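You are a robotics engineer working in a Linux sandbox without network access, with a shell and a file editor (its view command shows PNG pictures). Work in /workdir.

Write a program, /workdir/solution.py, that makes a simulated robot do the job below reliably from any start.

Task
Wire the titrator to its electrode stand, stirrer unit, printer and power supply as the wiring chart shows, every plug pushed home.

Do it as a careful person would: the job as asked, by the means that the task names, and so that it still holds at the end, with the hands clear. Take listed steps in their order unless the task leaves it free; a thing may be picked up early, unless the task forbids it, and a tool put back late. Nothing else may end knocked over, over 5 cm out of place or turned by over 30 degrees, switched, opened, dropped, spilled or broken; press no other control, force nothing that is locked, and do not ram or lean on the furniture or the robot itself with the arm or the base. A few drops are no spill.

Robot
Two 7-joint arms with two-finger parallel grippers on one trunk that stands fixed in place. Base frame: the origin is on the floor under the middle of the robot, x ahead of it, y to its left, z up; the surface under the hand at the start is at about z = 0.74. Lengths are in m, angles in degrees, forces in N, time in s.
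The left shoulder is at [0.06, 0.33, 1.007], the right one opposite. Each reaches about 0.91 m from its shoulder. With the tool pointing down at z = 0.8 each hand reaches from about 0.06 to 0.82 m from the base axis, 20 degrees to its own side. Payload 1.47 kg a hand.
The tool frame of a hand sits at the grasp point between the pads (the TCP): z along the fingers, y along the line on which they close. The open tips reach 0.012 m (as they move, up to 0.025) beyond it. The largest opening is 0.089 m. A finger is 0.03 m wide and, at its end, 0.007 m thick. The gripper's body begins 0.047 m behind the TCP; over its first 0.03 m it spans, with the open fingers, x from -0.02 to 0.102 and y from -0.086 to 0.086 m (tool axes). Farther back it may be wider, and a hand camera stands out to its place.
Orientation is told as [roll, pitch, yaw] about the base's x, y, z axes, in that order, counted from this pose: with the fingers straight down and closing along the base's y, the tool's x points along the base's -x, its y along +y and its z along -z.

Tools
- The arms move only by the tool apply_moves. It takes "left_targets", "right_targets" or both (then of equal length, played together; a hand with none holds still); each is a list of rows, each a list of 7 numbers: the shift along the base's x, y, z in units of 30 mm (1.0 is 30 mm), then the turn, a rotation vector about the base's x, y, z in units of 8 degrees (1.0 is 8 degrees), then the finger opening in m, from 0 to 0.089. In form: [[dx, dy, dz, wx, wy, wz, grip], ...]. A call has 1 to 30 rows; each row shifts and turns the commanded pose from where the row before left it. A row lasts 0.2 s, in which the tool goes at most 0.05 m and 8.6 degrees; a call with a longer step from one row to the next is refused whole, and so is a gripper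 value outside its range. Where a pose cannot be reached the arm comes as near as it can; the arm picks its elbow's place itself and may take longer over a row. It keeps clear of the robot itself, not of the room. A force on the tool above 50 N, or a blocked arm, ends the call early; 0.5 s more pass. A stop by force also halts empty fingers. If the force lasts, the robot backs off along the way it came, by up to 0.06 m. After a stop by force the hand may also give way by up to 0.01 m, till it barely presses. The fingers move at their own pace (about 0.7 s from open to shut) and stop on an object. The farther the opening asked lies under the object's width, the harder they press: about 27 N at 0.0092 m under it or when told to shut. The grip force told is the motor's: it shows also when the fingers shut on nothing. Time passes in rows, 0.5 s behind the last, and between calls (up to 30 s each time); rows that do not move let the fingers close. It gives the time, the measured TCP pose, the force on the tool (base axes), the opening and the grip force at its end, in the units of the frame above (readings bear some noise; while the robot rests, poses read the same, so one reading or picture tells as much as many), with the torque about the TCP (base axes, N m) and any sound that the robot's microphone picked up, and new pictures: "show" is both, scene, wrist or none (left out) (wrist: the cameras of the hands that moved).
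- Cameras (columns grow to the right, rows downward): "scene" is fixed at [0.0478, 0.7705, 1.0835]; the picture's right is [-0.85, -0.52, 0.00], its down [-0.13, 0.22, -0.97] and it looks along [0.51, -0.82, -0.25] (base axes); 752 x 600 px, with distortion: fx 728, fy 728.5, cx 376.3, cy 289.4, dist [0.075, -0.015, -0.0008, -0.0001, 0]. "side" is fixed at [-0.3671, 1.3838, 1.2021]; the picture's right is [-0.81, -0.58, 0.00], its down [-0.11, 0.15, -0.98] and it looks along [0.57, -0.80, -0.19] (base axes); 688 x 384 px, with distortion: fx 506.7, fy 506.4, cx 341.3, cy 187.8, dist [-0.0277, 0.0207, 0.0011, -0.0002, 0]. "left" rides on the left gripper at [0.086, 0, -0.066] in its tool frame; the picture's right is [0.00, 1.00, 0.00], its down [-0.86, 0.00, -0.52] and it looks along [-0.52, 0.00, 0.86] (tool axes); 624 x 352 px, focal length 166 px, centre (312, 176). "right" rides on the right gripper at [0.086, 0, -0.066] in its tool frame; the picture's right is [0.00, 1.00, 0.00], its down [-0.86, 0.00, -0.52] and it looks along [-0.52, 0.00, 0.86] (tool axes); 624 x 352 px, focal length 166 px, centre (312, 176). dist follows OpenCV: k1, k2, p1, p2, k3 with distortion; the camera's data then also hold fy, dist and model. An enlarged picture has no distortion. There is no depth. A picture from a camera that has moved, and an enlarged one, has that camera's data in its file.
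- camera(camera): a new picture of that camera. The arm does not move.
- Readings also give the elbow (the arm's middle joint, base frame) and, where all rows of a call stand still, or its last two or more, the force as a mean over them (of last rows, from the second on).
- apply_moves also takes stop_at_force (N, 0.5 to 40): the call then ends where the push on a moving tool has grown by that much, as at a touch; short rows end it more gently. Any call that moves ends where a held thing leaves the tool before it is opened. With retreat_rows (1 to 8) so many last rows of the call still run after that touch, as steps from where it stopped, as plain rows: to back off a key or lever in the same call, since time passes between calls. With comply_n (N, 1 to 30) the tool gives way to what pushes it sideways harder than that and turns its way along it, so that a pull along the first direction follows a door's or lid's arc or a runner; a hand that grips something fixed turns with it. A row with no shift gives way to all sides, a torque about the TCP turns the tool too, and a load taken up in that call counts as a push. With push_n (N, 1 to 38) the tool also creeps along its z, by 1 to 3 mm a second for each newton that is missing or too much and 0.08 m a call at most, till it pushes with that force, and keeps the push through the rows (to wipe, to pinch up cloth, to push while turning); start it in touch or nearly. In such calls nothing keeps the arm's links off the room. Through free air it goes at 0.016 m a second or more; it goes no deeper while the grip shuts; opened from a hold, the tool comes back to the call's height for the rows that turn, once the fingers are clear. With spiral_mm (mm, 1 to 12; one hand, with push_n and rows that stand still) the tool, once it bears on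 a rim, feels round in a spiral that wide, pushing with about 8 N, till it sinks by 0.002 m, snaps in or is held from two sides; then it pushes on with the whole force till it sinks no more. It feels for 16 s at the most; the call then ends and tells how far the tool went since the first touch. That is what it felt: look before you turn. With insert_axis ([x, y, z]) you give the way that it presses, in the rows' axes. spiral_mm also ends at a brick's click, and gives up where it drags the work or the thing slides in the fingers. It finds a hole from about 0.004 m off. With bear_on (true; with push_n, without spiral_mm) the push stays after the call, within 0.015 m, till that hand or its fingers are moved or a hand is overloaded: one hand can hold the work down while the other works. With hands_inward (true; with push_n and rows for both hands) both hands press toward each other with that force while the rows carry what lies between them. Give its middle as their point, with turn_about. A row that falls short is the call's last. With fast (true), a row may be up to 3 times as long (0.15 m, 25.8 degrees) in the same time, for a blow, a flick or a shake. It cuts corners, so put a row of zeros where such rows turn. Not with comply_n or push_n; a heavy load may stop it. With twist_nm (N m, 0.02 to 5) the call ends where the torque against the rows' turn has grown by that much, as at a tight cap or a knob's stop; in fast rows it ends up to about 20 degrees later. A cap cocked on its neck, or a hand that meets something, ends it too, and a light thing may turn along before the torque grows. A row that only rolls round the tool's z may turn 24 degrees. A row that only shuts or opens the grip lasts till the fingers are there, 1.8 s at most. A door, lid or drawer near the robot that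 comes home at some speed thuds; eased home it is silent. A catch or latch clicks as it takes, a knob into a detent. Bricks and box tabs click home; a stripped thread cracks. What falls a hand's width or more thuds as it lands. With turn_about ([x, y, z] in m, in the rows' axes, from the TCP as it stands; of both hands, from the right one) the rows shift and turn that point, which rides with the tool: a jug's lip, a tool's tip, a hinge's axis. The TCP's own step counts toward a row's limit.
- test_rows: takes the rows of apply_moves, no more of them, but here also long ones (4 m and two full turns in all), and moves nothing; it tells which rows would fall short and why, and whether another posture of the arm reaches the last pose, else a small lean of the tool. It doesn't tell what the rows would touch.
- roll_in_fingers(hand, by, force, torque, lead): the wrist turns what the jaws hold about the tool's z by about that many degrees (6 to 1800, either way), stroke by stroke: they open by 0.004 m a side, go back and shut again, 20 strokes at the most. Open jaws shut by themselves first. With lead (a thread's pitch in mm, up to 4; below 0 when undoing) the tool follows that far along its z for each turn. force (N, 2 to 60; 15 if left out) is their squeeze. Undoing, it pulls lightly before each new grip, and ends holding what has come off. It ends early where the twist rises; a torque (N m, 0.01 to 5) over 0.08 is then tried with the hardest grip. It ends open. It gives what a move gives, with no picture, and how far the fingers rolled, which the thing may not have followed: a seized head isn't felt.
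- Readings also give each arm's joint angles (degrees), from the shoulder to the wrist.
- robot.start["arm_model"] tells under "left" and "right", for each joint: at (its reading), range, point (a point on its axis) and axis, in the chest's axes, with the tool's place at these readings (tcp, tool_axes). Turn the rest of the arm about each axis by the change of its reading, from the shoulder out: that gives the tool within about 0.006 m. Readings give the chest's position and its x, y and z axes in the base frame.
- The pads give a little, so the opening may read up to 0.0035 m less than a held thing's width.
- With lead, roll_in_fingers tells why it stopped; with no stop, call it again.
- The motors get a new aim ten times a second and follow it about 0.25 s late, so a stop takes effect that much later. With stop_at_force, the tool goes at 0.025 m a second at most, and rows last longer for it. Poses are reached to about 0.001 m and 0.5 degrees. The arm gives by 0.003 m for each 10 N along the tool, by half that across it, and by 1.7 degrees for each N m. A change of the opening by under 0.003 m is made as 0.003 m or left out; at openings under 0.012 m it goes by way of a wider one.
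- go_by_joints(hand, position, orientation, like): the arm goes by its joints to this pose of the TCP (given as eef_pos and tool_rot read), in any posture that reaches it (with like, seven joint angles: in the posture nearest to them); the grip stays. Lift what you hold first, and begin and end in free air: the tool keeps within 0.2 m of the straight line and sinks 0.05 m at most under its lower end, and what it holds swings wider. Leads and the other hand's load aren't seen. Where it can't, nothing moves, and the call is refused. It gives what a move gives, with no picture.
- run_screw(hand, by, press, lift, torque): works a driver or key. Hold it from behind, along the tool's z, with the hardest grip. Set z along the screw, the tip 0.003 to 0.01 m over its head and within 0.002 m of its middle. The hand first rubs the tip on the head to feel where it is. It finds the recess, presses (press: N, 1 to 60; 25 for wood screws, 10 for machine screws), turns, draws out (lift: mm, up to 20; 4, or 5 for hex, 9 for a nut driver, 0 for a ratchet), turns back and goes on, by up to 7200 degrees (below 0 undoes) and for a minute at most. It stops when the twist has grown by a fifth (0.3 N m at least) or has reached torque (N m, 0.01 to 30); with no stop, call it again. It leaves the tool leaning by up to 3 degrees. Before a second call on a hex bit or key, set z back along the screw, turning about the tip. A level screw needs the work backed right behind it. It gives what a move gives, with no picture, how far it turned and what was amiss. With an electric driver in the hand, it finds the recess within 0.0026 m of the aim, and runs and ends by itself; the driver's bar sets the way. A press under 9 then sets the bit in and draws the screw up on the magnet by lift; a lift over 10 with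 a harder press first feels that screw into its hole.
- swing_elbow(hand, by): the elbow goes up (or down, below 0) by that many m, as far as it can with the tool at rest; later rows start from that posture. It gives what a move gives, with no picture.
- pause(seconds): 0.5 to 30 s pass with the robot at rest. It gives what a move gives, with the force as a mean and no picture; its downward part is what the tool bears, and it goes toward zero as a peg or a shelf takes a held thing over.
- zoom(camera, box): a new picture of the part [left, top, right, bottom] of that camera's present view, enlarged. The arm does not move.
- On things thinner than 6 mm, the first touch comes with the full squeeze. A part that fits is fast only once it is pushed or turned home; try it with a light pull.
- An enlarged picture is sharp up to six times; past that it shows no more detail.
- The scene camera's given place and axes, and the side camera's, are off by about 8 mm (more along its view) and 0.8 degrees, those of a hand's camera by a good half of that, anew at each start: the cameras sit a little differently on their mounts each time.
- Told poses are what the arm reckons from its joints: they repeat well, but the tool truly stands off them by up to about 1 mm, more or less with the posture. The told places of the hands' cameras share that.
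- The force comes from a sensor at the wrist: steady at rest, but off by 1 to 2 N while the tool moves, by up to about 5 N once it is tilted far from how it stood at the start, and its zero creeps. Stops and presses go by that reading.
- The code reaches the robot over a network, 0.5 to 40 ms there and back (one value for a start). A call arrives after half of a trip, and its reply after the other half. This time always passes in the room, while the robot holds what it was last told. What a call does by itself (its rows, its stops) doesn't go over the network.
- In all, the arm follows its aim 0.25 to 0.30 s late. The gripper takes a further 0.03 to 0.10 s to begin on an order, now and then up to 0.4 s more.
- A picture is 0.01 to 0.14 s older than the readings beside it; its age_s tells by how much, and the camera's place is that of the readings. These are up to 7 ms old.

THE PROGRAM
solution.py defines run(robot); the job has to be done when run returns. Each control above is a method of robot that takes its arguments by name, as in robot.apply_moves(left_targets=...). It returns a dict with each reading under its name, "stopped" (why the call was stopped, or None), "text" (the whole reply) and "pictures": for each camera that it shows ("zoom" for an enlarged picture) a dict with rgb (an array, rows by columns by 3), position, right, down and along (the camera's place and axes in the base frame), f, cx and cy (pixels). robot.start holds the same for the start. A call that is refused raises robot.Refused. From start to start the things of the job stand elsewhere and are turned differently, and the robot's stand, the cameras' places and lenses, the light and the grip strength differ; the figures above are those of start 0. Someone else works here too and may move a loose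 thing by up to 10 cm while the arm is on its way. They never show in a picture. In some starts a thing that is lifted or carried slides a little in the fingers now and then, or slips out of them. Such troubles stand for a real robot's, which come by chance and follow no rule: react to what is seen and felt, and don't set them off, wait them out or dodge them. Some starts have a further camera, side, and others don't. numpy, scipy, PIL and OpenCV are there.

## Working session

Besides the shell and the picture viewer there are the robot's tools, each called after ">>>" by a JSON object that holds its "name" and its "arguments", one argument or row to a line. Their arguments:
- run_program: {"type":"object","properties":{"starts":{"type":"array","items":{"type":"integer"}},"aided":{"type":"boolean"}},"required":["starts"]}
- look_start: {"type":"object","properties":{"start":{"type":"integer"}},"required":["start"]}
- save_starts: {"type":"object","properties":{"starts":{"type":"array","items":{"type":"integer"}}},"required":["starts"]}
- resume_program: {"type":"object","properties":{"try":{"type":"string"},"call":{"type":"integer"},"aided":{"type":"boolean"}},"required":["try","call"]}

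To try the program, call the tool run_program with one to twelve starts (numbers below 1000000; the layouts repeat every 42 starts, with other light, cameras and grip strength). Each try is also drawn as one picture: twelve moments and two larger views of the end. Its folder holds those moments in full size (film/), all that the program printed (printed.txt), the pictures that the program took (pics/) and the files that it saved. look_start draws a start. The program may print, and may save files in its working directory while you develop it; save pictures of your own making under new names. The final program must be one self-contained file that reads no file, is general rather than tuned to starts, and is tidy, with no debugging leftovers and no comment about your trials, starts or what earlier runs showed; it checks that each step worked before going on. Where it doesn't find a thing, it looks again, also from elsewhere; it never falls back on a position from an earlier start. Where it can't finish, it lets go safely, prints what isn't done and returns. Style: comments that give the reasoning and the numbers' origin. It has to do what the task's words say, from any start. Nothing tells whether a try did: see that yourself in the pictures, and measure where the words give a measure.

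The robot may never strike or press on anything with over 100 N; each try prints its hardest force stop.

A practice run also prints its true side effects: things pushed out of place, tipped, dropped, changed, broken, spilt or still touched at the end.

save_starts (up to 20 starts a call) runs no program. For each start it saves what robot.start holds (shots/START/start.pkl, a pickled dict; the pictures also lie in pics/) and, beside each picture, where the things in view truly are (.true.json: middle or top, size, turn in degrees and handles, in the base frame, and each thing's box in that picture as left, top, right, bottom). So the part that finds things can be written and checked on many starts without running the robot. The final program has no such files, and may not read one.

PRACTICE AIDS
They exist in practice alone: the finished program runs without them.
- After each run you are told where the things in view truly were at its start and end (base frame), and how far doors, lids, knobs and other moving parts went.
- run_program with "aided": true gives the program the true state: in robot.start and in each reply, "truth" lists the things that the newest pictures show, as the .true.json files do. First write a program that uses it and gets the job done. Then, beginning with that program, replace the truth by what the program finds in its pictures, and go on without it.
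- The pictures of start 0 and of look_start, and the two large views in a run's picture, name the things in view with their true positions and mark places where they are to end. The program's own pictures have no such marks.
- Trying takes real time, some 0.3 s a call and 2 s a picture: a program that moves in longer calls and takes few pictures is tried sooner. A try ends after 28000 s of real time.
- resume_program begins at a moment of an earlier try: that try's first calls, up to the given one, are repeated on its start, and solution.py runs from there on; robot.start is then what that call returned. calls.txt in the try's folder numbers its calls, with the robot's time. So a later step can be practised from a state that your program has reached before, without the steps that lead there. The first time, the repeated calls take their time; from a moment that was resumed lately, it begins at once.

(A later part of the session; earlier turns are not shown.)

```bash
cd /workdir; ls; wc -l dev/p*.py solution.py; cat dev/p1_vision.py
```

```text
build.sh
dev
mont.py
pics
runs
shots
show.py
solution.py
start0
tab.py
v
   784 dev/p1_vision.py
   729 dev/p1_vision_011.py
   731 dev/p1_vision_015.py
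   149 dev/p2_hand.py
   138 dev/p2_hand_014.py
   142 dev/p2_hand_015.py
   702 dev/p3_job.py
   489 dev/p3_job_011.py
   595 dev/p3_job_014.py
   628 dev/p3_job_015.py
  1667 solution.py
  6754 total
"""Wire the titrator to its electrode stand, stirrer unit, printer and power supply."""
import itertools
from collections import Counter, namedtuple
from functools import lru_cache

import cv2
import numpy as np
from scipy.ndimage import gaussian_filter1d
from scipy.spatial.transform import Rotation

MM = 0.001
UP = np.array([0.0, 0.0, 1.0])
BENCH = 0.74

# ---------------------------------------------------------------- the equipment
# Sizes are in mm, measured in enlarged pictures of the things themselves.

# The wiring chart: each lead's unit, and its port on the titrator.
CHART = {
    "red": ("electrode stand", "PH"),
    "yellow": ("stirrer unit", "STIRRER"),
    "blue": ("printer", "PRINTER"),
    "black": ("power supply", "POWER"),
}

# A port has the colour of the plugs that fit it, and its name printed above it
# (letters so wide and high). A unit's name is printed below its ports.
Port = namedtuple("Port", "name fits letters")
Unit = namedtuple("Unit", "width height letters ports")
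UNITS = {
    "electrode stand": Unit(90, 70, (67, 5), [Port("SIGNAL", "red", (28, 5.4))]),
    "stirrer unit": Unit(110, 78, (85, 8.3), [Port("CONTROL", "yellow", (30, 4.4))]),
    "titrator": Unit(240, 100, (82, 10.5), [
        Port("PH", "red", (13.5, 6.7)), Port("TEMP", "red", (28.5, 6.7)),
        Port("STIRRER", "yellow", (31, 4.4)), Port("PC", "blue", (14, 6.7)),
        Port("PRINTER", "blue", (31.5, 4.6)), Port("POWER", "black", (31, 5.5))]),
    "printer": Unit(110, 95, (71, 11), [Port("DATA", "blue", (26, 6.9))]),
    "power supply": Unit(90, 78, (68, 6.1), [Port("OUTPUT", "black", (29, 4.8))]),
}
UNIT_DEPTH = 140
PORT_HEIGHT = 46
PORT_PITCH = 36.7

# A plug's metal tip: its length, then its half width and half height or its
# radius; the same for its hole, which is some 0.3 mm wider all round.
Tip = namedtuple("Tip", "length section hole")
TIPS = {
    "red": Tip(12, (1.75,), (2.05,)),
    "yellow": Tip(11, (5.85, 4.0), (6.23, 4.3)),
    "blue": Tip(7, (6.0, 2.25), (6.31, 2.62)),
    "black": Tip(8, (2.75,), (3.05,)),
}
BODY = np.array([15.0, 8.0, 6.5])  # half length, width and height of any plug's body
BODY_ROUNDING = 2.6
SLEEVE = (10.0, 4.3, 2.9)  # behind the body: length, radius at the body and at the cord
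CORD_STEP = 0.01  # m between the points by which a cord is followed


# ---------------------------------------------------------------- geometry

class Pose:
    """A frame: its origin p and its axes, the columns of R."""

    def __init__(self, p=(0, 0, 0), R=np.eye(3)):
        self.p, self.R = np.array(p, float), np.array(R, float)

    def __call__(self, points):
        return np.asarray(points, float) @ self.R.T + self.p

    def __matmul__(self, other):
        return Pose(self(other.p), self.R @ other.R)

    def inverse(self):
        return Pose(-self.R.T @ self.p, self.R.T)

    def moved(self, shift=(0, 0, 0), turn=(0, 0, 0)):
        """Shifted (m) and turned (rotation vector, degrees) in its own axes."""
        return self @ Pose(shift, rotation(turn))

    def raised(self, by):
        return Pose(self.p + by * UP, self.R)

    @property
    def heading(self):
        return np.degrees(np.arctan2(self.R[1, 0], self.R[0, 0]))


def rotation(vector):
    return cv2.Rodrigues(np.radians(np.array(vector, float)))[0]


def level(position, heading):
    return Pose(position, rotation([0, 0, heading]))


def turn_between(first, second):
    """The rotation vector (degrees, base axes) that turns one pose's axes into the other's."""
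    return Rotation.from_matrix(second.R @ first.R.T).as_rotvec(degrees=True)


def length(vectors):
    return np.linalg.norm(vectors, axis=-1)


# The tool's axes when it points straight down. A "hand" pose is the tool's pose
# with these taken out: x ahead, y to the left, z up, as for plugs and faces.
TOOL_DOWN = Pose(R=np.diag([-1.0, 1.0, -1.0]))
# The camera on the hand (axes: right, down, along), from the robot's description.
CAMERA = TOOL_DOWN @ Pose([0.0864, 0, -0.066], [[0, -0.856, -0.517], [1, 0, 0], [0, -0.517, 0.856]])
PICTURE = np.array([624, 352])
FOCAL = 166.2


# ---------------------------------------------------------------- pictures

class View:
    """A hand camera's picture. `mount` is the camera's true pose on the hand."""

    def __init__(self, picture, mount, opening):
        axes = np.array([picture[k] for k in ("right", "down", "along")], float).T
        told = Pose(picture["position"], Rotation.from_matrix(axes).as_matrix())
        self.hand = told @ CAMERA.inverse()
        self.camera = self.hand @ mount
        self.opening = opening
        self.f = picture["f"]
        self.centre = np.array([picture["cx"], picture["cy"]]) - 0.5  # pixel middles
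        self.rgb = np.asarray(picture["rgb"], np.float32)
        self.grey = cv2.cvtColor(self.rgb, cv2.COLOR_RGB2GRAY)

    def project(self, points):
        q = (points - self.camera.p) @ self.camera.R
        return self.centre + self.f * q[..., :2] / np.maximum(q[..., 2:], MM)

    def on_plane(self, pixels, height):
        """Where the pixels' rays meet the level plane at that height."""
        q = (np.asarray(pixels, float) - self.centre) / self.f
        rays = np.concatenate([q, np.ones_like(q[..., :1])], -1) @ self.camera.R.T
        return self.camera.p + rays * (height - self.camera.p[2]) / np.minimum(rays[..., 2:], -1e-3)

    def pixels_per_mm(self, point):
        return self.f * MM / max((point - self.camera.p) @ self.camera.R[:, 2], 0.02)

    def covered_by(self, *clouds):
        """The mask of the convex things that have these corner points."""
        mask = np.zeros(self.grey.shape, np.uint8)
        for cloud in clouds:
            if np.all((cloud - self.camera.p) @ self.camera.R[:, 2] > 0.005):
                cv2.fillConvexPoly(mask, cv2.convexHull(self.project(cloud).round().astype(np.int32)), 1)
        return mask

    def own_hand(self):
        """The mask of the fingers, their links and the gripper's body."""
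        w = self.opening / MM / 2
        tip = -13.5 if w > 30 else -26
        boxes = [box_corners((-40, 20), (-90, 90), (47, 60))]
        for side in (-1, 1):
            boxes.append(box_corners((-16, 16), side * np.array([w - 1.2, w + 8]), (tip, tip + 45)))
            boxes.append(box_corners((-10, 16), side * np.array([w, w + 14.5]), (tip + 7, tip + 45)))
            boxes.append(np.vstack([box_corners((-17,), side * np.array([w - 1, w + 15.5]), (tip + 43, tip + 52)),
                                    box_corners((-17,), side * np.array([min(w, 25), w + 50]), (60,))]))
        return self.covered_by(*map(self.hand, boxes))


def finger_pads(opening):
    half = opening / MM / 2
    return [box_corners((-13, 12), side * np.array([half - 1, half + 7]), (-24, 10)) for side in (-1, 1)]


def box_corners(xs, ys, zs):
    return np.array([[x, y, z] for x in xs for y in ys for z in zs]) * MM


def sample(image, pixels, outside=None):
    pixels = np.asarray(pixels, np.float32)
    border = cv2.BORDER_REPLICATE if outside is None else cv2.BORDER_CONSTANT
    return cv2.remap(image, pixels[..., 0], pixels[..., 1], cv2.INTER_LINEAR,
                     borderMode=border, borderValue=outside or 0)


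def normals_of(tangents):
    """Unit normals, outward for an outline that runs counter-clockwise in pixel numbers."""
    return np.stack([tangents[:, 1], -tangents[:, 0]], 1) / np.maximum(length(tangents), 1e-9)[:, None]


def find_edges(image, pixels, normals, reach, kind):
    """Looks `reach` pixels along each normal for the strongest edge of a kind.

    The kinds are "rise" (brighter along the normal), "step" (either way) and
    "line" (thin and dark). Gives the edges' offsets and their contrasts.
    """
    steps = np.arange(-np.ceil(reach) - 4, np.ceil(reach) + 4.1, 0.5)
    across = pixels[:, None] + steps[:, None] * normals[:, None]
    tangents = normals[:, None, ::-1] * [1, -1]
    profile = np.mean([sample(image, across + k * tangents) for k in range(-2, 3)], 0)
    # The factors turn a Gaussian derivative (sigma of 1 pixel) into about the contrast.
    if kind == "line":
        # A step curves the profile as well, but leaves its two sides unequal.
        uneven = np.abs(np.roll(profile, 5, 1) - np.roll(profile, -5, 1))
        response = 12 * gaussian_filter1d(profile, 2, order=2) - 0.6 * uneven
    else:
        response = 6 * gaussian_filter1d(profile, 2, order=1)
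        response = np.abs(response) if kind == "step" else response
    best = response[:, 8:-8].argmax(1) + 8
    before, peak, after = (response[np.arange(len(best)), best + k] for k in (-1, 0, 1))
    offsets = steps[best] + 0.25 * (before - after) / np.minimum(before - 2 * peak + after, -1e-6)
    inside = np.all((pixels > 4) & (pixels < np.array(image.shape[::-1]) - 5), 1)
    return offsets, np.where(inside & (peak >= before) & (peak >= after), peak, 0)


# Model points with their places and normals in the picture, how far off the
# picture's edge lies along the normal, and whether there is one.
Edges = namedtuple("Edges", "points pixels normals offsets found")


def match_edges(image, points, pixels, normals, reach, kind, least):
    if len(points) == 0:
        return Edges(points, pixels, normals, np.zeros(0), np.zeros(0, bool))
    offsets, contrast = find_edges(image, pixels, normals, reach, kind)
    return Edges(points, pixels, normals, np.where(contrast > least, offsets, 0), contrast > least)


def joined(parts):
    return Edges(*(np.concatenate(column) for column in zip(*parts)))


def fit_edges(project, match, spread, reaches, start=None):
    """Fits a model's parameters to a picture's edges, looking ever less far for them.

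    project(x, points) gives pixels, match(x, reach) gives Edges; `spread` is how
    far each parameter is expected to be off zero. Gives the parameters and the
    share of the model's points that have an edge within a pixel of them.
    """
    spread = np.array(spread, float)
    x = np.zeros(len(spread)) if start is None else np.array(start, float)
    for reach in reaches:
        edges = match(x, reach)
        if edges.found.sum() < 6:
            return x, 0.0
        points, pixels, normals, offsets = (column[edges.found] for column in edges[:4])
        target = pixels + normals * offsets[:, None]

        def misfit(y):
            return ((project(y, points) - target) * normals).sum(1)

        here = misfit(x)
        slopes = np.stack([(misfit(x + 0.01 * step) - here) / 0.01 for step in np.diag(spread)], 1)
        for scale in np.geomspace(max(reach / 2, 0.6), 0.6, 6):
            # Neighbouring points share their errors, so each counts as good to 1 pixel.
            error = misfit(x)
            weighted = slopes.T / (1 + (error / scale) ** 2)
            x = x - spread * np.linalg.solve(weighted @ slopes + np.eye(len(x)), weighted @ error + x / spread)
    return x, np.sum(np.abs(misfit(x)) < 1) / len(edges.found)


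def along_lines(lines):
    """Points (m) on lines given as (from, to, number of points) in mm, and their directions."""
    points = np.vstack([np.linspace(a, b, n) for a, b, n in lines]) * MM
    directions = np.vstack([np.tile(np.subtract(b, a) / length(np.subtract(b, a)), (n, 1)) for a, b, n in lines])
    return points, directions


def projected(view, pose, points, directions):
    pixels = view.project(pose(points))
    return pixels, normals_of(view.project(pose(points + 0.1 * MM * directions)) - pixels)


# ---------------------------------------------------------------- the camera's mount

def finger_outline(opening):
    """The straight pieces of the fingers' outline as the camera sees it, in the hand's frame.

    They hold for the widest opening and for one of 30 mm. The figures were
    fitted to pictures whose cameras were calibrated on the units' faces.
    """
    wide = opening > 0.06
    w, z = (opening / MM / 2 - 1.1, -11.7) if wide else (opening / MM / 2, -23.9)
    lines = [((-13.8, w + 6.2, z + 13), (-13.8, w + 6.2, z + 6), 6),  # back of the finger
             ((-13.2, w + 5.3, z + 1.8), (-13.2, w + 2.8, z + 1.8), 4),  # its end
             ((-9, w - 0.44, z + 1.3), (9, w - 0.44, z + 1.3), 10),  # lower edge of the pad
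             ((15.6, w - 0.44, z + 7), (15.6, w - 0.44, z + 25), 12)]  # its far edge
    if not wide:
        lines += [((-8, w + 10.8, z + 8.9), (-8, w + 8, z + 8.9), 4),  # the rib outside
                  ((-6.2, w + 12.87, z + 22), (-6.2, w + 12.87, z + 13), 6)]
    points, directions = along_lines(lines)
    return np.vstack([points, points * [1, -1, 1]]), np.vstack([-directions, directions * [1, -1, 1]])


def calibrate(views):
    """The camera's true pose on the hand, from pictures of the fingers, and how well it fits."""
    outlines = [finger_outline(view.opening) for view in views]
    # The camera may sit 10 mm and more off its told place: try all shifts first.
    shifts = np.stack(np.meshgrid(*[np.arange(-24, 25, 1.5) * MM] * 3), -1).reshape(-1, 3)
    score = 0
    for view, (points, directions) in zip(views, outlines):
        normals = projected(view, view.hand, points, directions)[1] * 1.2 * view.pixels_per_mm(view.hand.p)
        pixels = view.project(view.hand(points) - (shifts @ view.camera.R.T)[:, None])
        image = cv2.GaussianBlur(np.log(view.grey + 10), (0, 0), 1.5)
        score = score + np.concatenate([  # in two halves: cv2.remap takes 32767 rows at most
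            np.clip(sample(image, half + normals) - sample(image, half - normals), -0.6, 0.6).mean(1)
            for half in np.array_split(pixels, 2)])

    def seen_from(x, view):
        return view.camera @ CAMERA.moved(x[:3], x[3:]).inverse()

    def project(x, tagged):
        return np.vstack([view.project(seen_from(x, view)(tagged[tagged[:, 3] == i, :3]))
                          for i, view in enumerate(views)])

    def match(x, reach):
        return joined([
            match_edges(view.grey, np.c_[points, np.full(len(points), i)],
                        *projected(view, seen_from(x, view), points, directions), reach, "rise", 12)
            for i, (view, (points, directions)) in enumerate(zip(views, outlines))])

    x, quality = fit_edges(project, match, [6 * MM] * 3 + [0.5] * 3, (8, 5, 3, 2),
                           start=[*shifts[score.argmax()], 0, 0, 0])
    return CAMERA.moved(x[:3], x[3:]), quality


# ---------------------------------------------------------------- the units' faces
# A face's pose lies in the middle of its row of ports, with x into the unit.

def port_offsets(name):
    """How far left of the face's middle each port lies (mm)."""
    count = len(UNITS[name].ports)
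< truncated lines 351-529 >
...own to about a mm.
    x, quality = fit_edges(lambda x, points: view.project(upright.moved(x)(points)), match,
                           [1 * MM, 3 * MM, 0.6 * MM], (1.5 * scale, 3, 2), start)
    return upright(x), quality * len(match(x, 2).found) / len(rim[0])


# ---------------------------------------------------------------- the plugs
# A plug's pose lies in the middle of its body, with x toward the tip.

def ring(x, radius):
    angles = np.arange(24) * np.pi / 12
    return np.c_[np.full(24, x), radius * np.cos(angles), radius * np.sin(angles)] * MM


def plug_parts(colour):
    """Points whose convex hulls are a plug's body, sleeve and tip."""
    ball = np.vstack([ring(np.sin(a), np.cos(a)) for a in np.radians(np.arange(-90, 91, 30))])
    inner = BODY - BODY_ROUNDING
    body = BODY_ROUNDING * ball + np.where(ball < 0, -inner, inner) * MM
    body = np.vstack([body * signs for signs in ([1, 1, 1], [-1, -1, -1])])
    sleeve = np.vstack([ring(-BODY[0], SLEEVE[1]), ring(-BODY[0] - SLEEVE[0], SLEEVE[2])])
    tip = TIPS[colour]
    end = BODY[0] + tip.length
    if len(tip.section) == 2:
        metal = box_corners((BODY[0], end), tip.section[0] * np.array([-1, 1]), tip.section[1] * np.array([-1, 1]))
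    else:
        radius = tip.section[0]
        metal = np.vstack([ring(BODY[0], radius), ring(end, radius)])
    return body, sleeve, metal


PARTS = {colour: plug_parts(colour) for colour in CHART}


def paint(view, colour):
    """An image that is dark on a lead of that colour and about even on all that is grey."""
    r, g, b = np.moveaxis(view.rgb, 2, 0)
    if colour == "black":
        return view.rgb.max(2)
    return {"red": (g + b) / 2 - r, "yellow": b - (r + g) / 2, "blue": (r + g) / 2 - b}[colour]


def colour_masks(view):
    """For each lead's colour, how surely each pixel has it (0 to 1)."""
    rgb = cv2.GaussianBlur(view.rgb, (0, 0), 0.6)
    free = view.own_hand() == 0
    # Bench and housings are grey and fill most of any picture: they give the colour cast.
    grey = np.median(rgb[free][::7], 0) + 1
    r, g, b = np.moveaxis(rgb * grey.mean() / grey, 2, 0)
    bright = np.maximum(np.maximum(r, g), b)
    size = 2 * int(20 * min(view.pixels_per_mm(view.on_plane(PICTURE / 2, BENCH)), 6)) + 1  # wider than a plug
    around = cv2.morphologyEx(cv2.GaussianBlur(bright, (0, 0), 2), cv2.MORPH_CLOSE, np.ones((size, size)))

    def ramp(value, low, high):
        return np.clip((value - low) / (high - low), 0, 1)

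    masks = {"red": ramp((r - np.maximum(g, b)) / (bright + 10), 0.25, 0.4),
             "yellow": ramp((np.minimum(r, g) - b) / (bright + 10), 0.2, 0.35),
             "blue": ramp((b - np.maximum(r, g)) / (bright + 10), 0.12, 0.27)}
    # The black lead has 0.25 to 0.45 of the bench's brightness around it, deep shadow 0.5 and more.
    dark = ramp(bright / np.clip(around, 1, 1.1 * grey.mean()), 0.58, 0.46)
    masks["black"] = dark * (1 - ramp(cv2.dilate(sum(masks.values()), np.ones((3, 3))), 0, 0.5))
    return {colour: (mask * free).astype(np.float32) for colour, mask in masks.items()}


def disc(across):
    return cv2.getStructuringElement(cv2.MORPH_ELLIPSE, (int(across) | 1,) * 2)


def in_the_way(view, point):
    """The mask of the hand and the leads, before a face that lies about at that point."""
    masks, scale = colour_masks(view), view.pixels_per_mm(point)
    coloured = (masks["red"] + masks["yellow"] + masks["blue"] > 0.9).astype(np.uint8)
    # Print and holes are dark and tinted too, but the strokes are thinner than a cord and the holes under 20 mm long.
    black = cv2.morphologyEx((masks["black"] > 0.5).astype(np.uint8), cv2.MORPH_OPEN, disc(max(3 * scale, 3)))
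    leads = cv2.morphologyEx(coloured, cv2.MORPH_OPEN, disc(3)) | black
    _, labels, boxes, _ = cv2.connectedComponentsWithStats(leads)
    leads &= (boxes[:, 2:4].max(1) > 20 * scale)[labels]
    return cv2.dilate(leads, disc(5)) | view.own_hand()


def outline_of(view, pose, cloud, spacing):
    """Evenly spaced points on a convex part's outline: in the plug's frame, as pixels, their normals."""
    pixels = view.project(pose(cloud))
    order = cv2.convexHull(pixels.astype(np.float32), returnPoints=False)[:, 0]
    order = np.append(order, order[0])
    way = np.concatenate([[0], np.cumsum(length(np.diff(pixels[order], axis=0)))])
    at = np.linspace(0, way[-1], int(np.clip(way[-1] / spacing, 12, 200)), endpoint=False)

    def between(values, at):
        return np.stack([np.interp(at % way[-1], way, column) for column in values[order].T], 1)

    points = between(cloud, at)
    return points, view.project(pose(points)), normals_of(between(pixels, at + 1) - between(pixels, at - 1))


def fit_plug(view, colour, place, spread, off_mm, start=None):
    """Fits the pose place(x) of a plug to its outline; gives x and the fit's quality."""
    image = paint(view, colour)
    body, sleeve, metal = PARTS[colour]
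    # The pads mirror a plug, and are as dark as the black one: no outline shows against them.
    fingers = view.covered_by(*map(view.hand, finger_pads(view.opening)))
    if colour == "black":
        fingers |= view.own_hand()
    # The rounded edges mirror the bench, so the colour ends this many mm inside the outline.
    sheen = 0.3 if colour == "black" else 0.12
    scale = view.pixels_per_mm(place(np.zeros(len(spread))).p)

    def project(x, points):
        return view.project(place(x)(points))

    def match(x, reach):
        pose = place(x)
        from_behind = pose.inverse()(view.camera.p)[0] < BODY[0] * MM
        cord = np.vstack([ring(-BODY[0] - SLEEVE[0] + 0.5, SLEEVE[2] - 0.7), ring(-BODY[0] - SLEEVE[0] - 8, 4)])
        parts = []
        for cloud, others in ((body, [sleeve] if from_behind else [sleeve, metal]), (sleeve, [body, cord])):
            points, pixels, normals = outline_of(view, pose, cloud, 3)
            blocked = cv2.dilate(view.covered_by(*map(pose, others)), np.ones((5, 5))) | fingers
            free = sample(blocked.astype(np.float32), pixels[None], outside=1)[0] < 0.5
            edges = match_edges(image, points[free], pixels[free], normals[free], reach, "rise", 8)
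            parts.append(edges._replace(offsets=edges.offsets + sheen * scale))
        return joined(parts)

    return fit_edges(project, match, spread, np.geomspace(max(off_mm * scale, 2), 2, 5), start)


def fit_held(view, colour, hold, slack):
    """Refines a plug's pose in the hand; it may have slid by `slack` (m ahead, m up, degrees of pitch).

    Its apparent width is left free, as shade between the fingers narrows it.
    """
    roll = rotation([90 if view.opening < (BODY[1] + BODY[2]) * MM else 0, 0, 0])  # held on its side

    def place(x):
        return view.hand @ hold.moved(x[:3], x[3:6]) @ Pose(R=np.diag([1, 1 + x[6], 1]) @ roll)

    spread = [slack[0], 0.7 * MM, slack[1], 0.3, slack[2], 0.5, 0.05]
    x, quality = fit_plug(view, colour, place, spread, 4)
    if quality < 0.6:  # it may have slid farther than the edges were looked for
        fits = [fit_plug(view, colour, place, np.multiply(spread, [2, 1, 1, 1, 2, 1, 1]), 4, [ahead, *[0] * 6])
                for ahead in (-0.012, -0.006, 0.006, 0.012)]
        other, better = max(fits, key=lambda fit: fit[1])
        if better > quality + 0.15:
            x, quality = other, better
    return hold.moved(x[:3], x[3:6]), quality


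def fit_lying(view, colour, guess, off_mm):
    """Refines the pose of a plug that lies flat on the bench; gives it and the fit's quality."""
    x, quality = fit_plug(view, colour, lambda x: guess.moved(x[:3], [0, 0, x[3]]), [0.005, 0.005, 0.3 * MM, 8], off_mm)
    return level(guess([x[0], x[1], 0]), guess.heading + x[3]), quality


def fit_seated(view, colour, seat):
    """How far a plug stands out of its seat (m), and the fit's quality."""
    spread = [0.02, 0.7 * MM, 0.5 * MM, 1, 1, 1]
    fits = [fit_plug(view, colour, lambda x: seat.moved(x[:3], x[3:]), spread, 2.5, [-out, 0, 0, 0, 0, 0])
            for out in (0, 0.004, 0.008, 0.012)]
    x, quality = max(fits, key=lambda fit: fit[1])
    body = view.covered_by(seat.moved(x[:3], x[3:])(PARTS[colour][0])) > 0
    # The outline alone would also fit a plug of another colour. Half of a black one mirrors the light.
    return -x[0], quality * (colour_masks(view)[colour][body].sum() > 0.3 * body.sum())


def bench_map(view, image, corner, shape):
    """The image as seen from above, at the height of a lying plug's axis, a pixel a mm."""
    xs, ys = np.meshgrid(np.arange(shape[0]), np.arange(shape[1]), indexing="ij")
    points = np.stack([corner[0] + xs * MM, corner[1] + ys * MM, np.full(shape, BENCH + BODY[2] * MM)], -1)
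    return sample(image, view.project(points), outside=0)


def match_plug(view, colour, masks, near):
    """Tries all headings of a plug that lies within 10 mm of `near`; gives the best."""
    half, slack = 50, 10
    size = 2 * (half + slack) + 1
    own = bench_map(view, masks[colour], near[:2] - (half + slack) * MM, (size, size))
    other = bench_map(view, sum(m for c, m in masks.items() if c != colour and c != "black"),
                      near[:2] - (half + slack) * MM, (size, size))
    best = (-1, None)
    for heading in range(0, 360, 10):
        pose = level(near, heading)
        shapes = np.zeros((3, 2 * half + 1, 2 * half + 1), np.uint8)
        cord = np.vstack([ring(-BODY[0] - SLEEVE[0], 3), ring(-BODY[0] - SLEEVE[0] - 8, 6)])
        for shape, cloud in zip(shapes, (*PARTS[colour][:2], cord)):
            flat = (view.on_plane(view.project(pose(cloud)), near[2]) - near)[:, 1::-1] / MM + half
            cv2.fillConvexPoly(shape, cv2.convexHull((flat * 8).round().astype(np.int32)), 1, shift=3)
        body, sleeve = shapes[0], shapes[1] & ~shapes[0]
        rim = cv2.dilate(body | sleeve, disc(9)) & ~shapes.max(0)
        kernel = 0.75 * body / body.sum() + 0.25 * sleeve / max(sleeve.sum(), 1) - rim / rim.sum()
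        # Where another lead lies, the picture says nothing for or against.
        scores = cv2.matchTemplate(own + 0.5 * np.clip(other, 0, 1 - own), kernel.astype(np.float32), cv2.TM_CCORR)
        k = np.unravel_index(scores.argmax(), scores.shape)
        if scores[k] > best[0]:
            best = (float(scores[k]), level(near + np.array([k[0] - slack, k[1] - slack, 0]) * MM, heading))
    return best


def find_plugs(view, colour, masks, corner, shape, allowed):
    """The plugs of a colour that lie in a patch of the bench, as (score, pose), best first."""
    flat = bench_map(view, masks[colour], corner, shape)
    # A cord is 4 mm thick and a plug at least 13: only plugs have points 4.5 mm inside.
    depth = cv2.distanceTransform((flat > 0.5).astype(np.uint8), cv2.DIST_L2, 5)
    depth = cv2.GaussianBlur(np.where(depth > 25, 0, depth), (0, 0), 2)
    peaks = np.argwhere((depth == cv2.dilate(depth, np.ones((13, 13)))) & (depth > 3.5))
    peaks = sorted(peaks, key=lambda k: abs(depth[tuple(k)] - 8))
    places = [np.array([*(corner + k * MM), BENCH + BODY[2] * MM]) for k in peaks]
    tried = [match_plug(view, colour, masks, p) for p in [p for p in places if allowed(p)][:12]]
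    found = []
    for score, pose in sorted(tried, key=lambda t: -t[0]):
        if all(length(pose.p - other.p) > 0.015 for _, other in found):
            found.append((score, pose))
    return found


def trace_cord(view, colour, masks, plug, steps):
    """Follows a lying plug's cord in steps of CORD_STEP, under other leads too; gives its points."""
    image = masks[colour] + 0.4 * sum(mask for other, mask in masks.items() if other != colour)
    points, heading = [plug([-(BODY[0] + SLEEVE[0]) * MM, 0, 0])], plug.heading + 180
    bends = np.arange(-40, 41, 4)
    for _ in range(steps):
        angles = np.radians(heading + bends)
        ways = np.c_[np.cos(angles), np.sin(angles), 0 * angles]
        ahead = points[-1] + ways[:, None] * np.linspace(0.3, 1.5, 9)[:, None] * CORD_STEP
        scores = sample(image, view.project(ahead), outside=0).clip(0, 1).mean(1)
        # The cord is stiff: where it crosses itself it goes straight on.
        best = np.argmax(gaussian_filter1d(scores, 1.5) - 0.1 * (bends / 40) ** 2)
        if scores[best] < 0.25:
            break
        points.append(points[-1] + CORD_STEP * ways[best])
        heading += bends[best]
    return np.array(points)


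def leads_along(view, colour, masks, cord):
    """For each point of a cord, the other leads that touch or cross it on the way to the next."""
    met = []
    for here, there in zip(cord, cord[1:]):
        across = np.cross(UP, there - here) * np.linspace(-0.3, 0.3, 7)[:, None]
        pixels = view.project(np.linspace(here, there, 10)[:, None] + across)
        # A cord that crosses squarely covers 0.4 of such a step.
        met.append({other for other, mask in masks.items()
                    if other != colour and sample(mask, pixels, outside=0).mean() > 0.12})
    return met


def crossings(first, second):
    """Where two cords cross: for each place, after how many steps along either."""
    a, b = np.diff(first, axis=0)[:, None], np.diff(second, axis=0)
    gap = second[:-1] - first[:-1, None]
    s, t = (np.cross(gap, run)[..., 2] / (np.cross(a, b)[..., 2] + 1e-12) for run in (b, a))
    return [(i + s[i, j], j + t[i, j]) for i, j in np.argwhere((0 <= s) & (s < 1) & (0 <= t) & (t < 1))]


def passes_under(view, mask, cord, at):
    """Whether a cord's colour breaks off at a crossing, `at` steps along it."""
    points = np.stack([np.interp(at + np.arange(-1.2, 1.3, 0.1), range(len(cord)), c) for c in cord.T], 1)
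    across = np.cross(UP, cord[int(at) + 1] - cord[int(at)]) * np.linspace(-0.7, 0.7, 29)[:, None]
    widths = sample(mask, view.project(points[:, None] + across), outside=0).mean(1)
    dbg("  crossing", at, widths.min() / widths.max())
    return widths.min() < 0.45 * widths.max()


# What else lies round a plug: a point on the bench for each square mm of it. Cords
# can be pushed aside; what is `solid` (other plugs, loose or seated) cannot.
Clutter = namedtuple("Clutter", "all solid")


def clutter_round(view, colour, masks, plug, cord):
    """The clutter within 0.25 m of a plug that is seen from above, without the given part of its cord."""
    xs, ys = np.meshgrid(*[np.arange(-250, 251)] * 2, indexing="ij")
    points = plug(np.stack([xs, ys, np.ones(xs.shape)], -1) * MM)
    pixels = view.project(points)
    # The dark shadow within 3 mm of the plug and its cord doesn't count either.
    own = view.covered_by(*map(plug, PARTS[colour]))
    scale = view.pixels_per_mm(plug.p)
    cv2.polylines(own, [view.project(cord).round().astype(np.int32)], False, 1, int(4 * scale))
    own = cv2.dilate(own, disc(6 * scale))
    others = sum(mask * (1 - own) if other in (colour, "black") else mask for other, mask in masks.items())
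    flat = (sample(others, pixels, outside=0) > 0.5).astype(np.uint8)
    return Clutter(*(points[cv2.morphologyEx(flat, cv2.MORPH_OPEN, disc(width)) > 0] for width in (3, 11)))
```

```bash
cd /workdir; sed -n 345,532p dev/p1_vision.py; cat dev/p2_hand.py
```

```text
    scale = fine / FACE_CELL
    ink = np.zeros((len(FACE_ROWS) * fine, int((unit.width - 14) / FACE_CELL) * fine), np.float32)

    def patch(left, up, width, height):
        column = round(ink.shape[1] / 2 - (left + width / 2) * scale)
        row = round((FACE_ROWS[0] - up - height / 2) * scale + fine / 2)
        return ink[row:row + round(height * scale), column:column + round(width * scale)]

    def write(text, left, up, size):
        sheet = np.zeros((80, 50 * len(text)), np.uint8)
        cv2.putText(sheet, text, (10, 65), cv2.FONT_HERSHEY_SIMPLEX, 2, 1, 8)
        x, y, w, h = cv2.boundingRect(sheet)
        place = patch(left, up, *size)
        place[:] = 0.8 * cv2.resize(sheet[y:y + h, x:x + w].astype(np.float32), place.shape[::-1],
                                    interpolation=cv2.INTER_AREA)

    write(name.upper(), 0, -23.3, unit.letters)
    for port, left in zip(unit.ports, port_offsets(name)):
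        write(port.name, left, label_frame(name)[2] - 5.2, port.letters)
        hole = TIPS[port.fits].hole
        place = patch(left, 0, 2 * hole[0], 2 * hole[-1])
        rows, columns = np.ogrid[-1:1:place.shape[0] * 1j, -1:1:place.shape[1] * 1j]
        place[:] = 1 if len(hole) == 2 else rows ** 2 + columns ** 2 <= 1
    ink = cv2.resize(ink, None, fx=1 / fine, fy=1 / fine, interpolation=cv2.INTER_AREA)
    return cv2.GaussianBlur(ink, (0, 0), 1.0)


DRAWINGS = {name: face_drawing(name) for name in UNITS}


Sighting = namedtuple("Sighting", "score name pose view")


def search_faces(view, names, around, depth, width, turn):
    """Slides the faces' drawings over upright planes near the pose `around`.

    The planes lie up to `depth` before and behind it and are turned by up to
    `turn` degrees; a face may lie `width` to either side. Gives every fair match.
    """
    blur = max(0.6 * FACE_CELL * view.pixels_per_mm(around.p), 0.3)
    size = 2 * int(8 * view.pixels_per_mm(around.p)) + 3  # wider than any hole is high
    paper = cv2.morphologyEx(cv2.GaussianBlur(view.grey, (0, 0), 1), cv2.MORPH_CLOSE, np.ones((size, size)))
    shown = 1 - in_the_way(view, around.p)
    ink = (1 - view.grey / np.maximum(paper, 20)) * shown
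    layers = cv2.GaussianBlur(np.dstack([ink, shown]).astype(np.float32), (0, 0), blur)
    half = width / MM + max(UNITS[name].width for name in names) / 2
    lefts = np.arange(half, -half, -FACE_CELL)
    intrinsic = np.array([[view.f, 0, view.centre[0]], [0, view.f, view.centre[1]], [0, 0, 1]])
    cells = np.array([[0, 0, 0], [-FACE_CELL, 0, half], [0, -FACE_CELL, FACE_ROWS[0]]]) * MM
    sightings = []
    for heading in np.arange(-turn, turn + 0.1, 3):
        span = depth + width * np.sin(np.radians(abs(heading)))
        for ahead in np.arange(-span, span + MM, 3 * MM):
            plane = around.moved(turn=[0, 0, heading]).moved([ahead, 0, 0])
            seen = view.camera.inverse() @ plane
            if (plane.p - view.camera.p) @ plane.R[:, 0] < 0.06:
                continue
            homography = intrinsic @ (seen.R @ cells + np.outer(seen.p, [0, 0, 1]))
            strip, free = cv2.split(cv2.warpPerspective(layers, homography, (len(lefts), len(FACE_ROWS)),
                                                        flags=cv2.INTER_LINEAR | cv2.WARP_INVERSE_MAP))
            # A faint stripe keeps plain surfaces from correlating by their grain.
            strip[:, ::2] += 0.05
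            for name in names:
                scores = cv2.matchTemplate(strip, DRAWINGS[name], cv2.TM_CCOEFF_NORMED)
                if scores.max() < 0.35:
                    continue
                # Ink that is hidden cannot match: make up for it, for up to 40 % of it.
                energy = DRAWINGS[name] ** 2
                scores /= np.sqrt(np.maximum(cv2.matchTemplate(free, energy / energy.sum(), cv2.TM_CCORR), 0.6))
                for k in np.flatnonzero((scores > 0.5) & (scores == cv2.dilate(scores, np.ones((1, 21))))):
                    left = half - (k + (DRAWINGS[name].shape[1] - 1) / 2) * FACE_CELL
                    sightings.append(Sighting(scores[0, k], name, plane.moved([0, left * MM, 0]), view))
    return sightings


def overlap(sighting, name, pose):
    """Whether a sighted face lies where that unit stands."""
    return abs(sighting.pose.p[1] - pose.p[1]) < 0.35 * (UNITS[sighting.name].width + UNITS[name].width) * MM


def name_faces(sightings):
    """The small units look alike: the best match gets its name and its place, then the next best."""
    named = {}
    for new in sorted(sightings, key=lambda sighting: -sighting.score):
        if new.name not in named and not any(overlap(new, old.name, old.pose) for old in named.values()):
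            named[new.name] = new
    return named


def rectangle(middle, half, low, high, spacing):
    """The four sides of a rectangle on a face, short of the corners, as lines."""
    corners = np.array([[0, middle - half, low], [0, middle + half, low],
                        [0, middle + half, high], [0, middle - half, high]])
    return [(a + 0.12 * (b - a), b + 0.12 * (a - b), int(length(b - a) / spacing) + 2)
            for a, b in zip(corners, np.roll(corners, -1, 0))]


def hole_rim(colour, left, spacing):
    """The rim of a hole for plugs of that colour, so many mm to the left on a face, as lines."""
    hole = TIPS[colour].hole
    if len(hole) == 2:
        return rectangle(left, hole[0], -hole[1], hole[1], spacing)
    angles = np.linspace(0, 2 * np.pi, int(36 / spacing), endpoint=False)
    rim = np.c_[0 * angles, left + hole[0] * np.cos(angles), hole[0] * np.sin(angles)]
    return [(point, point + [0, -np.sin(angle), np.cos(angle)], 1) for point, angle in zip(rim, angles)]


def match_lines(view, image, blocked, pose, lines, reach, kind, least):
    """The edges near those points of a face's lines that nothing hides."""
    pixels, normals = projected(view, pose, *lines)
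    free = sample(blocked, pixels[None], outside=1)[0] < 0.1
    return match_edges(image, lines[0][free], pixels[free], normals[free], reach, kind, least)


def at_port_height(pose):
    """Units stand level on the bench: only the arm's and the camera's errors seem to tilt or lift them."""
    return level([*pose.p[:2], BENCH + PORT_HEIGHT * MM], pose.heading)


def fit_face(view, name, guess):
    """Refines a face's pose, up to 2.5 mm wrong, on its printed frame and its holes; gives it and the fit's quality."""
    frame = along_lines(rectangle(0, *label_frame(name), 2.5))
    holes = along_lines([line for port, left in zip(UNITS[name].ports, port_offsets(name))
                         for line in hole_rim(port.fits, left, 3)])
    blocked = cv2.dilate(in_the_way(view, guess.p), np.ones((5, 5))).astype(np.float32)
    image = np.log(view.grey + 10)
    upright = at_port_height(guess)

    def project(x, points):
        return view.project(upright.moved(x[:3], x[3:])(points))

    def match(x, reach):
        pose = upright.moved(x[:3], x[3:])
        return joined([match_lines(view, image, blocked, pose, frame, reach, "line", 0.025),
                       match_lines(view, image, blocked, pose, holes, reach, "rise", 0.25)])

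    reaches = np.geomspace(max(2.5 * view.pixels_per_mm(guess.p), 2), 2, 4)
    x, quality = fit_edges(project, match, [0.01, 0.01, 1.5 * MM, 0.25, 0.25, 5], reaches,
                           start=[0, 0, guess.p[2] - upright.p[2], 0, 0, 0])
    return upright.moved(x[:3], x[3:]), quality


def fit_port(view, colour, guess, plug):
    """Finds a port, within 6 mm of the guess, beyond the held plug; gives its place and the share of its rim found."""
    rim = along_lines(hole_rim(colour, 0, 1))
    hidden = view.covered_by(*map(plug, PARTS[colour]), *map(view.hand, finger_pads(view.opening)))
    blocked = cv2.dilate(hidden, np.ones((5, 5))).astype(np.float32)
    image = np.log(view.grey + 10)
    upright, scale = at_port_height(guess), view.pixels_per_mm(guess.p)
    # A round hole is smaller than the guess may be wrong: try all shifts along the face first.
    shifts = np.stack(np.meshgrid(0, *[np.arange(-6, 6.1, 0.5) * MM] * 2), -1).reshape(-1, 3)
    normals = 0.6 * scale * projected(view, upright, *rim)[1]
    pixels = view.project(upright(rim[0] + shifts[:, None]))
    contrast = (sample(image, pixels + normals) - sample(image, pixels - normals)).clip(-0.7, 0.7)
    start = shifts[np.argmax((contrast * (sample(blocked, pixels) < 0.1)).sum(1))]

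    def match(x, reach):
        return match_lines(view, image, blocked, upright.moved(x), rim, reach, "rise", 0.25)

    # One picture cannot tell the port's depth from its height; both are known to about a mm.
    x, quality = fit_edges(lambda x, points: view.project(upright.moved(x)(points)), match,
                           [1 * MM, 3 * MM, 0.6 * MM], (1.5 * scale, 3, 2), start)
    return upright(x), quality * len(match(x, 2).found) / len(rim[0])


# ---------------------------------------------------------------- the plugs
# A plug's pose lies in the middle of its body, with x toward the tip.

def ring(x, radius):
    angles = np.arange(24) * np.pi / 12
    return np.c_[np.full(24, x), radius * np.cos(angles), radius * np.sin(angles)] * MM


def plug_parts(colour):
    """Points whose convex hulls are a plug's body, sleeve and tip."""
    ball = np.vstack([ring(np.sin(a), np.cos(a)) for a in np.radians(np.arange(-90, 91, 30))])
    inner = BODY - BODY_ROUNDING
    body = BODY_ROUNDING * ball + np.where(ball < 0, -inner, inner) * MM
    body = np.vstack([body * signs for signs in ([1, 1, 1], [-1, -1, -1])])
    sleeve = np.vstack([ring(-BODY[0], SLEEVE[1]), ring(-BODY[0] - SLEEVE[0], SLEEVE[2])])
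    tip = TIPS[colour]
    end = BODY[0] + tip.length
    if len(tip.section) == 2:
        metal = box_corners((BODY[0], end), tip.section[0] * np.array([-1, 1]), tip.section[1] * np.array([-1, 1]))
    else:
        radius = tip.section[0]
        metal = np.vstack([ring(BODY[0], radius), ring(end, radius)])
    return body, sleeve, metal


# ---------------------------------------------------------------- the hands

WIDE = 0.089
AJAR = 0.03  # passes a plug with 7 mm to spare on each side
NARROW = 0.023  # and with 3.5 mm: for tight places

# The wrist's last joint has its stop where the hand points along the forearm. From this
# posture, elbow out, the hand turns a good half turn outward but only 30 to 75 degrees
# inward; with every other joint mirrored it is the other way round.
POSTURE = np.array([40, -30, -40, 125, -20, 80, -120])
MIRRORED = np.array([-1, 1, -1, 1, -1, 1, -1])


class Trouble(Exception):
    """A step did not work."""


class Hand:
    """One arm with its gripper and camera."""

    def __init__(self, robot, side):
        self.robot, self.side = robot, side
        self.outward = 1 if side == "left" else -1
        self.reply = robot.start
        self.opening = self.width
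        self.mount = CAMERA
        self.parked = False
        self.turns_inward = None

    @property
    def pose(self):
        turn = Rotation.from_euler("xyz", self.reply[self.side + "_tool_rot"], degrees=True)
        return Pose(self.reply[self.side + "_eef_pos"], turn.as_matrix())

    @property
    def width(self):
        return self.reply[self.side + "_grip_width"]

    @property
    def holding(self):
        """Whether the fingers are shut on a plug (13 mm at its thinnest), not on a cord or nothing."""
        return self.opening == 0 and self.width > 0.011

    @property
    def on_its_side(self):
        return self.width < (BODY[1] + BODY[2]) * MM

    @property
    def force(self):
        return np.array(self.reply[self.side + "_force"])

    def rows(self, targets, step, swing=8):
        """Rows along straight lines through the targets, `step` m or `swing` degrees at most each."""
        rows, here = [], self.pose
        for target in targets:
            shift = target.p - here.p
            turn = turn_between(here, target)
            count = int(max(length(shift) / step, length(turn) / swing)) + 1
            rows += [[*map(float, shift / count / 0.03), *map(float, turn / count / 8), self.opening]] * count
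            here = target
        return rows

    def play(self, rows, **options):
        """Plays the rows; tells whether they ran to their end."""
        self.parked = False
        for first in range(0, len(rows), 30):
            self.reply = self.robot.apply_moves(**{self.side + "_targets": rows[first:first + 30]}, **options)
            if self.reply["stopped"]:
                return False
        return True

    def still(self, count):
        return [[0.0] * 6 + [self.opening]] * count

    def move(self, *targets, step=0.04, **options):
        return self.play(self.rows(targets, step), **options)

    def reaches(self, *targets):
        rows = self.rows(targets, step=1, swing=60)
        return "would fall short" not in self.robot.test_rows(**{self.side + "_targets": rows})["text"]

    def nudge(self, shift, turn=(0, 0, 0), **options):
        """A slow step (m; rotation vector, degrees) from where the hand was last told to be."""
        count = int(length(shift) / MM - 0.01) + 1
        row = [*map(float, np.divide(shift, count * 0.03)), *map(float, np.divide(turn, count * 8)), self.opening]
        # The still rows at the end make the force reading a mean at rest.
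        return self.play([row] * count + self.still(2), **options)

    def is_at(self, target, within):
        return length(self.pose.p - target.p) < within

    def heard(self, sound):
        return any(line.startswith("heard") and sound in line for line in self.reply["text"].split("\n"))

    def set_opening(self, opening):
        self.opening = opening
        self.play(self.still(1))

    def look(self, point=None, zoom=1.0):
        """A picture, enlarged about the point."""
        if point is None:
            return View(self.robot.camera(camera=self.side)["pictures"][self.side], self.mount, self.width)
        seen = (self.pose @ self.mount).inverse()(point)
        half = np.round(PICTURE / zoom / 2)
        middle = np.round(np.clip(PICTURE / 2 + FOCAL * seen[:2] / seen[2], half, PICTURE - half))
        box = [int(value) for value in (*(middle - half), *(middle + half))]
        return View(self.robot.zoom(camera=self.side, box=box)["pictures"]["zoom"], self.mount, self.width)

    @property
    def berth(self):
        """A pose at the arm's own side, out of the other hand's way and view, well off the wrist's stop."""
        return level([0.33, 0.5 * self.outward, 1.08], 45 * self.outward if self.turns_inward is False else 0)

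    def park(self):
        if not self.parked:
            here = self.pose
            # Back as well as up: a stretched arm cannot go straight up.
            self.move(Pose([here.p[0] - 0.04, here.p[1], max(here.p[2], 0.95)], here.R), self.berth)
            self.parked = True
            if not self.is_at(self.berth, 0.03):  # a joint came to its stop on the way
                self.wind(bool(self.turns_inward))

    def wind(self, inward):
        """Takes the posture from which the hand turns far inward, or outward; in use, the elbow sags from it."""
        self.park()
        self.turns_inward = inward
        self.reply = self.robot.go_by_joints(
            hand=self.side, position=self.berth.p.tolist(), orientation=[0, 0, float(self.berth.heading)],
            like=(POSTURE * (MIRRORED if inward else 1)).tolist())
        dbg(self.side, "wound", inward, np.round(self.reply[self.side + "_joint angles"]), self.reply["stopped"] or "")

    def calibrate(self):
        """Finds the camera's true pose from the fingers, open and ajar, before the bench."""
        best = 0
        for x, y in ((0.4, 0.2), (0.45, 0.1), (0.38, 0.35)):
            self.mount, views = CAMERA, []
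            self.move(level([x, y * self.outward, 0.88], 0))
            for opening, zoom in ((WIDE, 2.5), (AJAR, 3)):
                self.set_opening(opening)
                views.append(self.look(self.pose([0, 0, -0.005]), zoom))
            mount, quality = calibrate(views)
            if quality > best:
                best, found = quality, mount
            if quality > 0.75:
                break
        self.mount = found
        dbg(self.side, "calibrated", round(best, 2), fmt(CAMERA.inverse() @ found))
```

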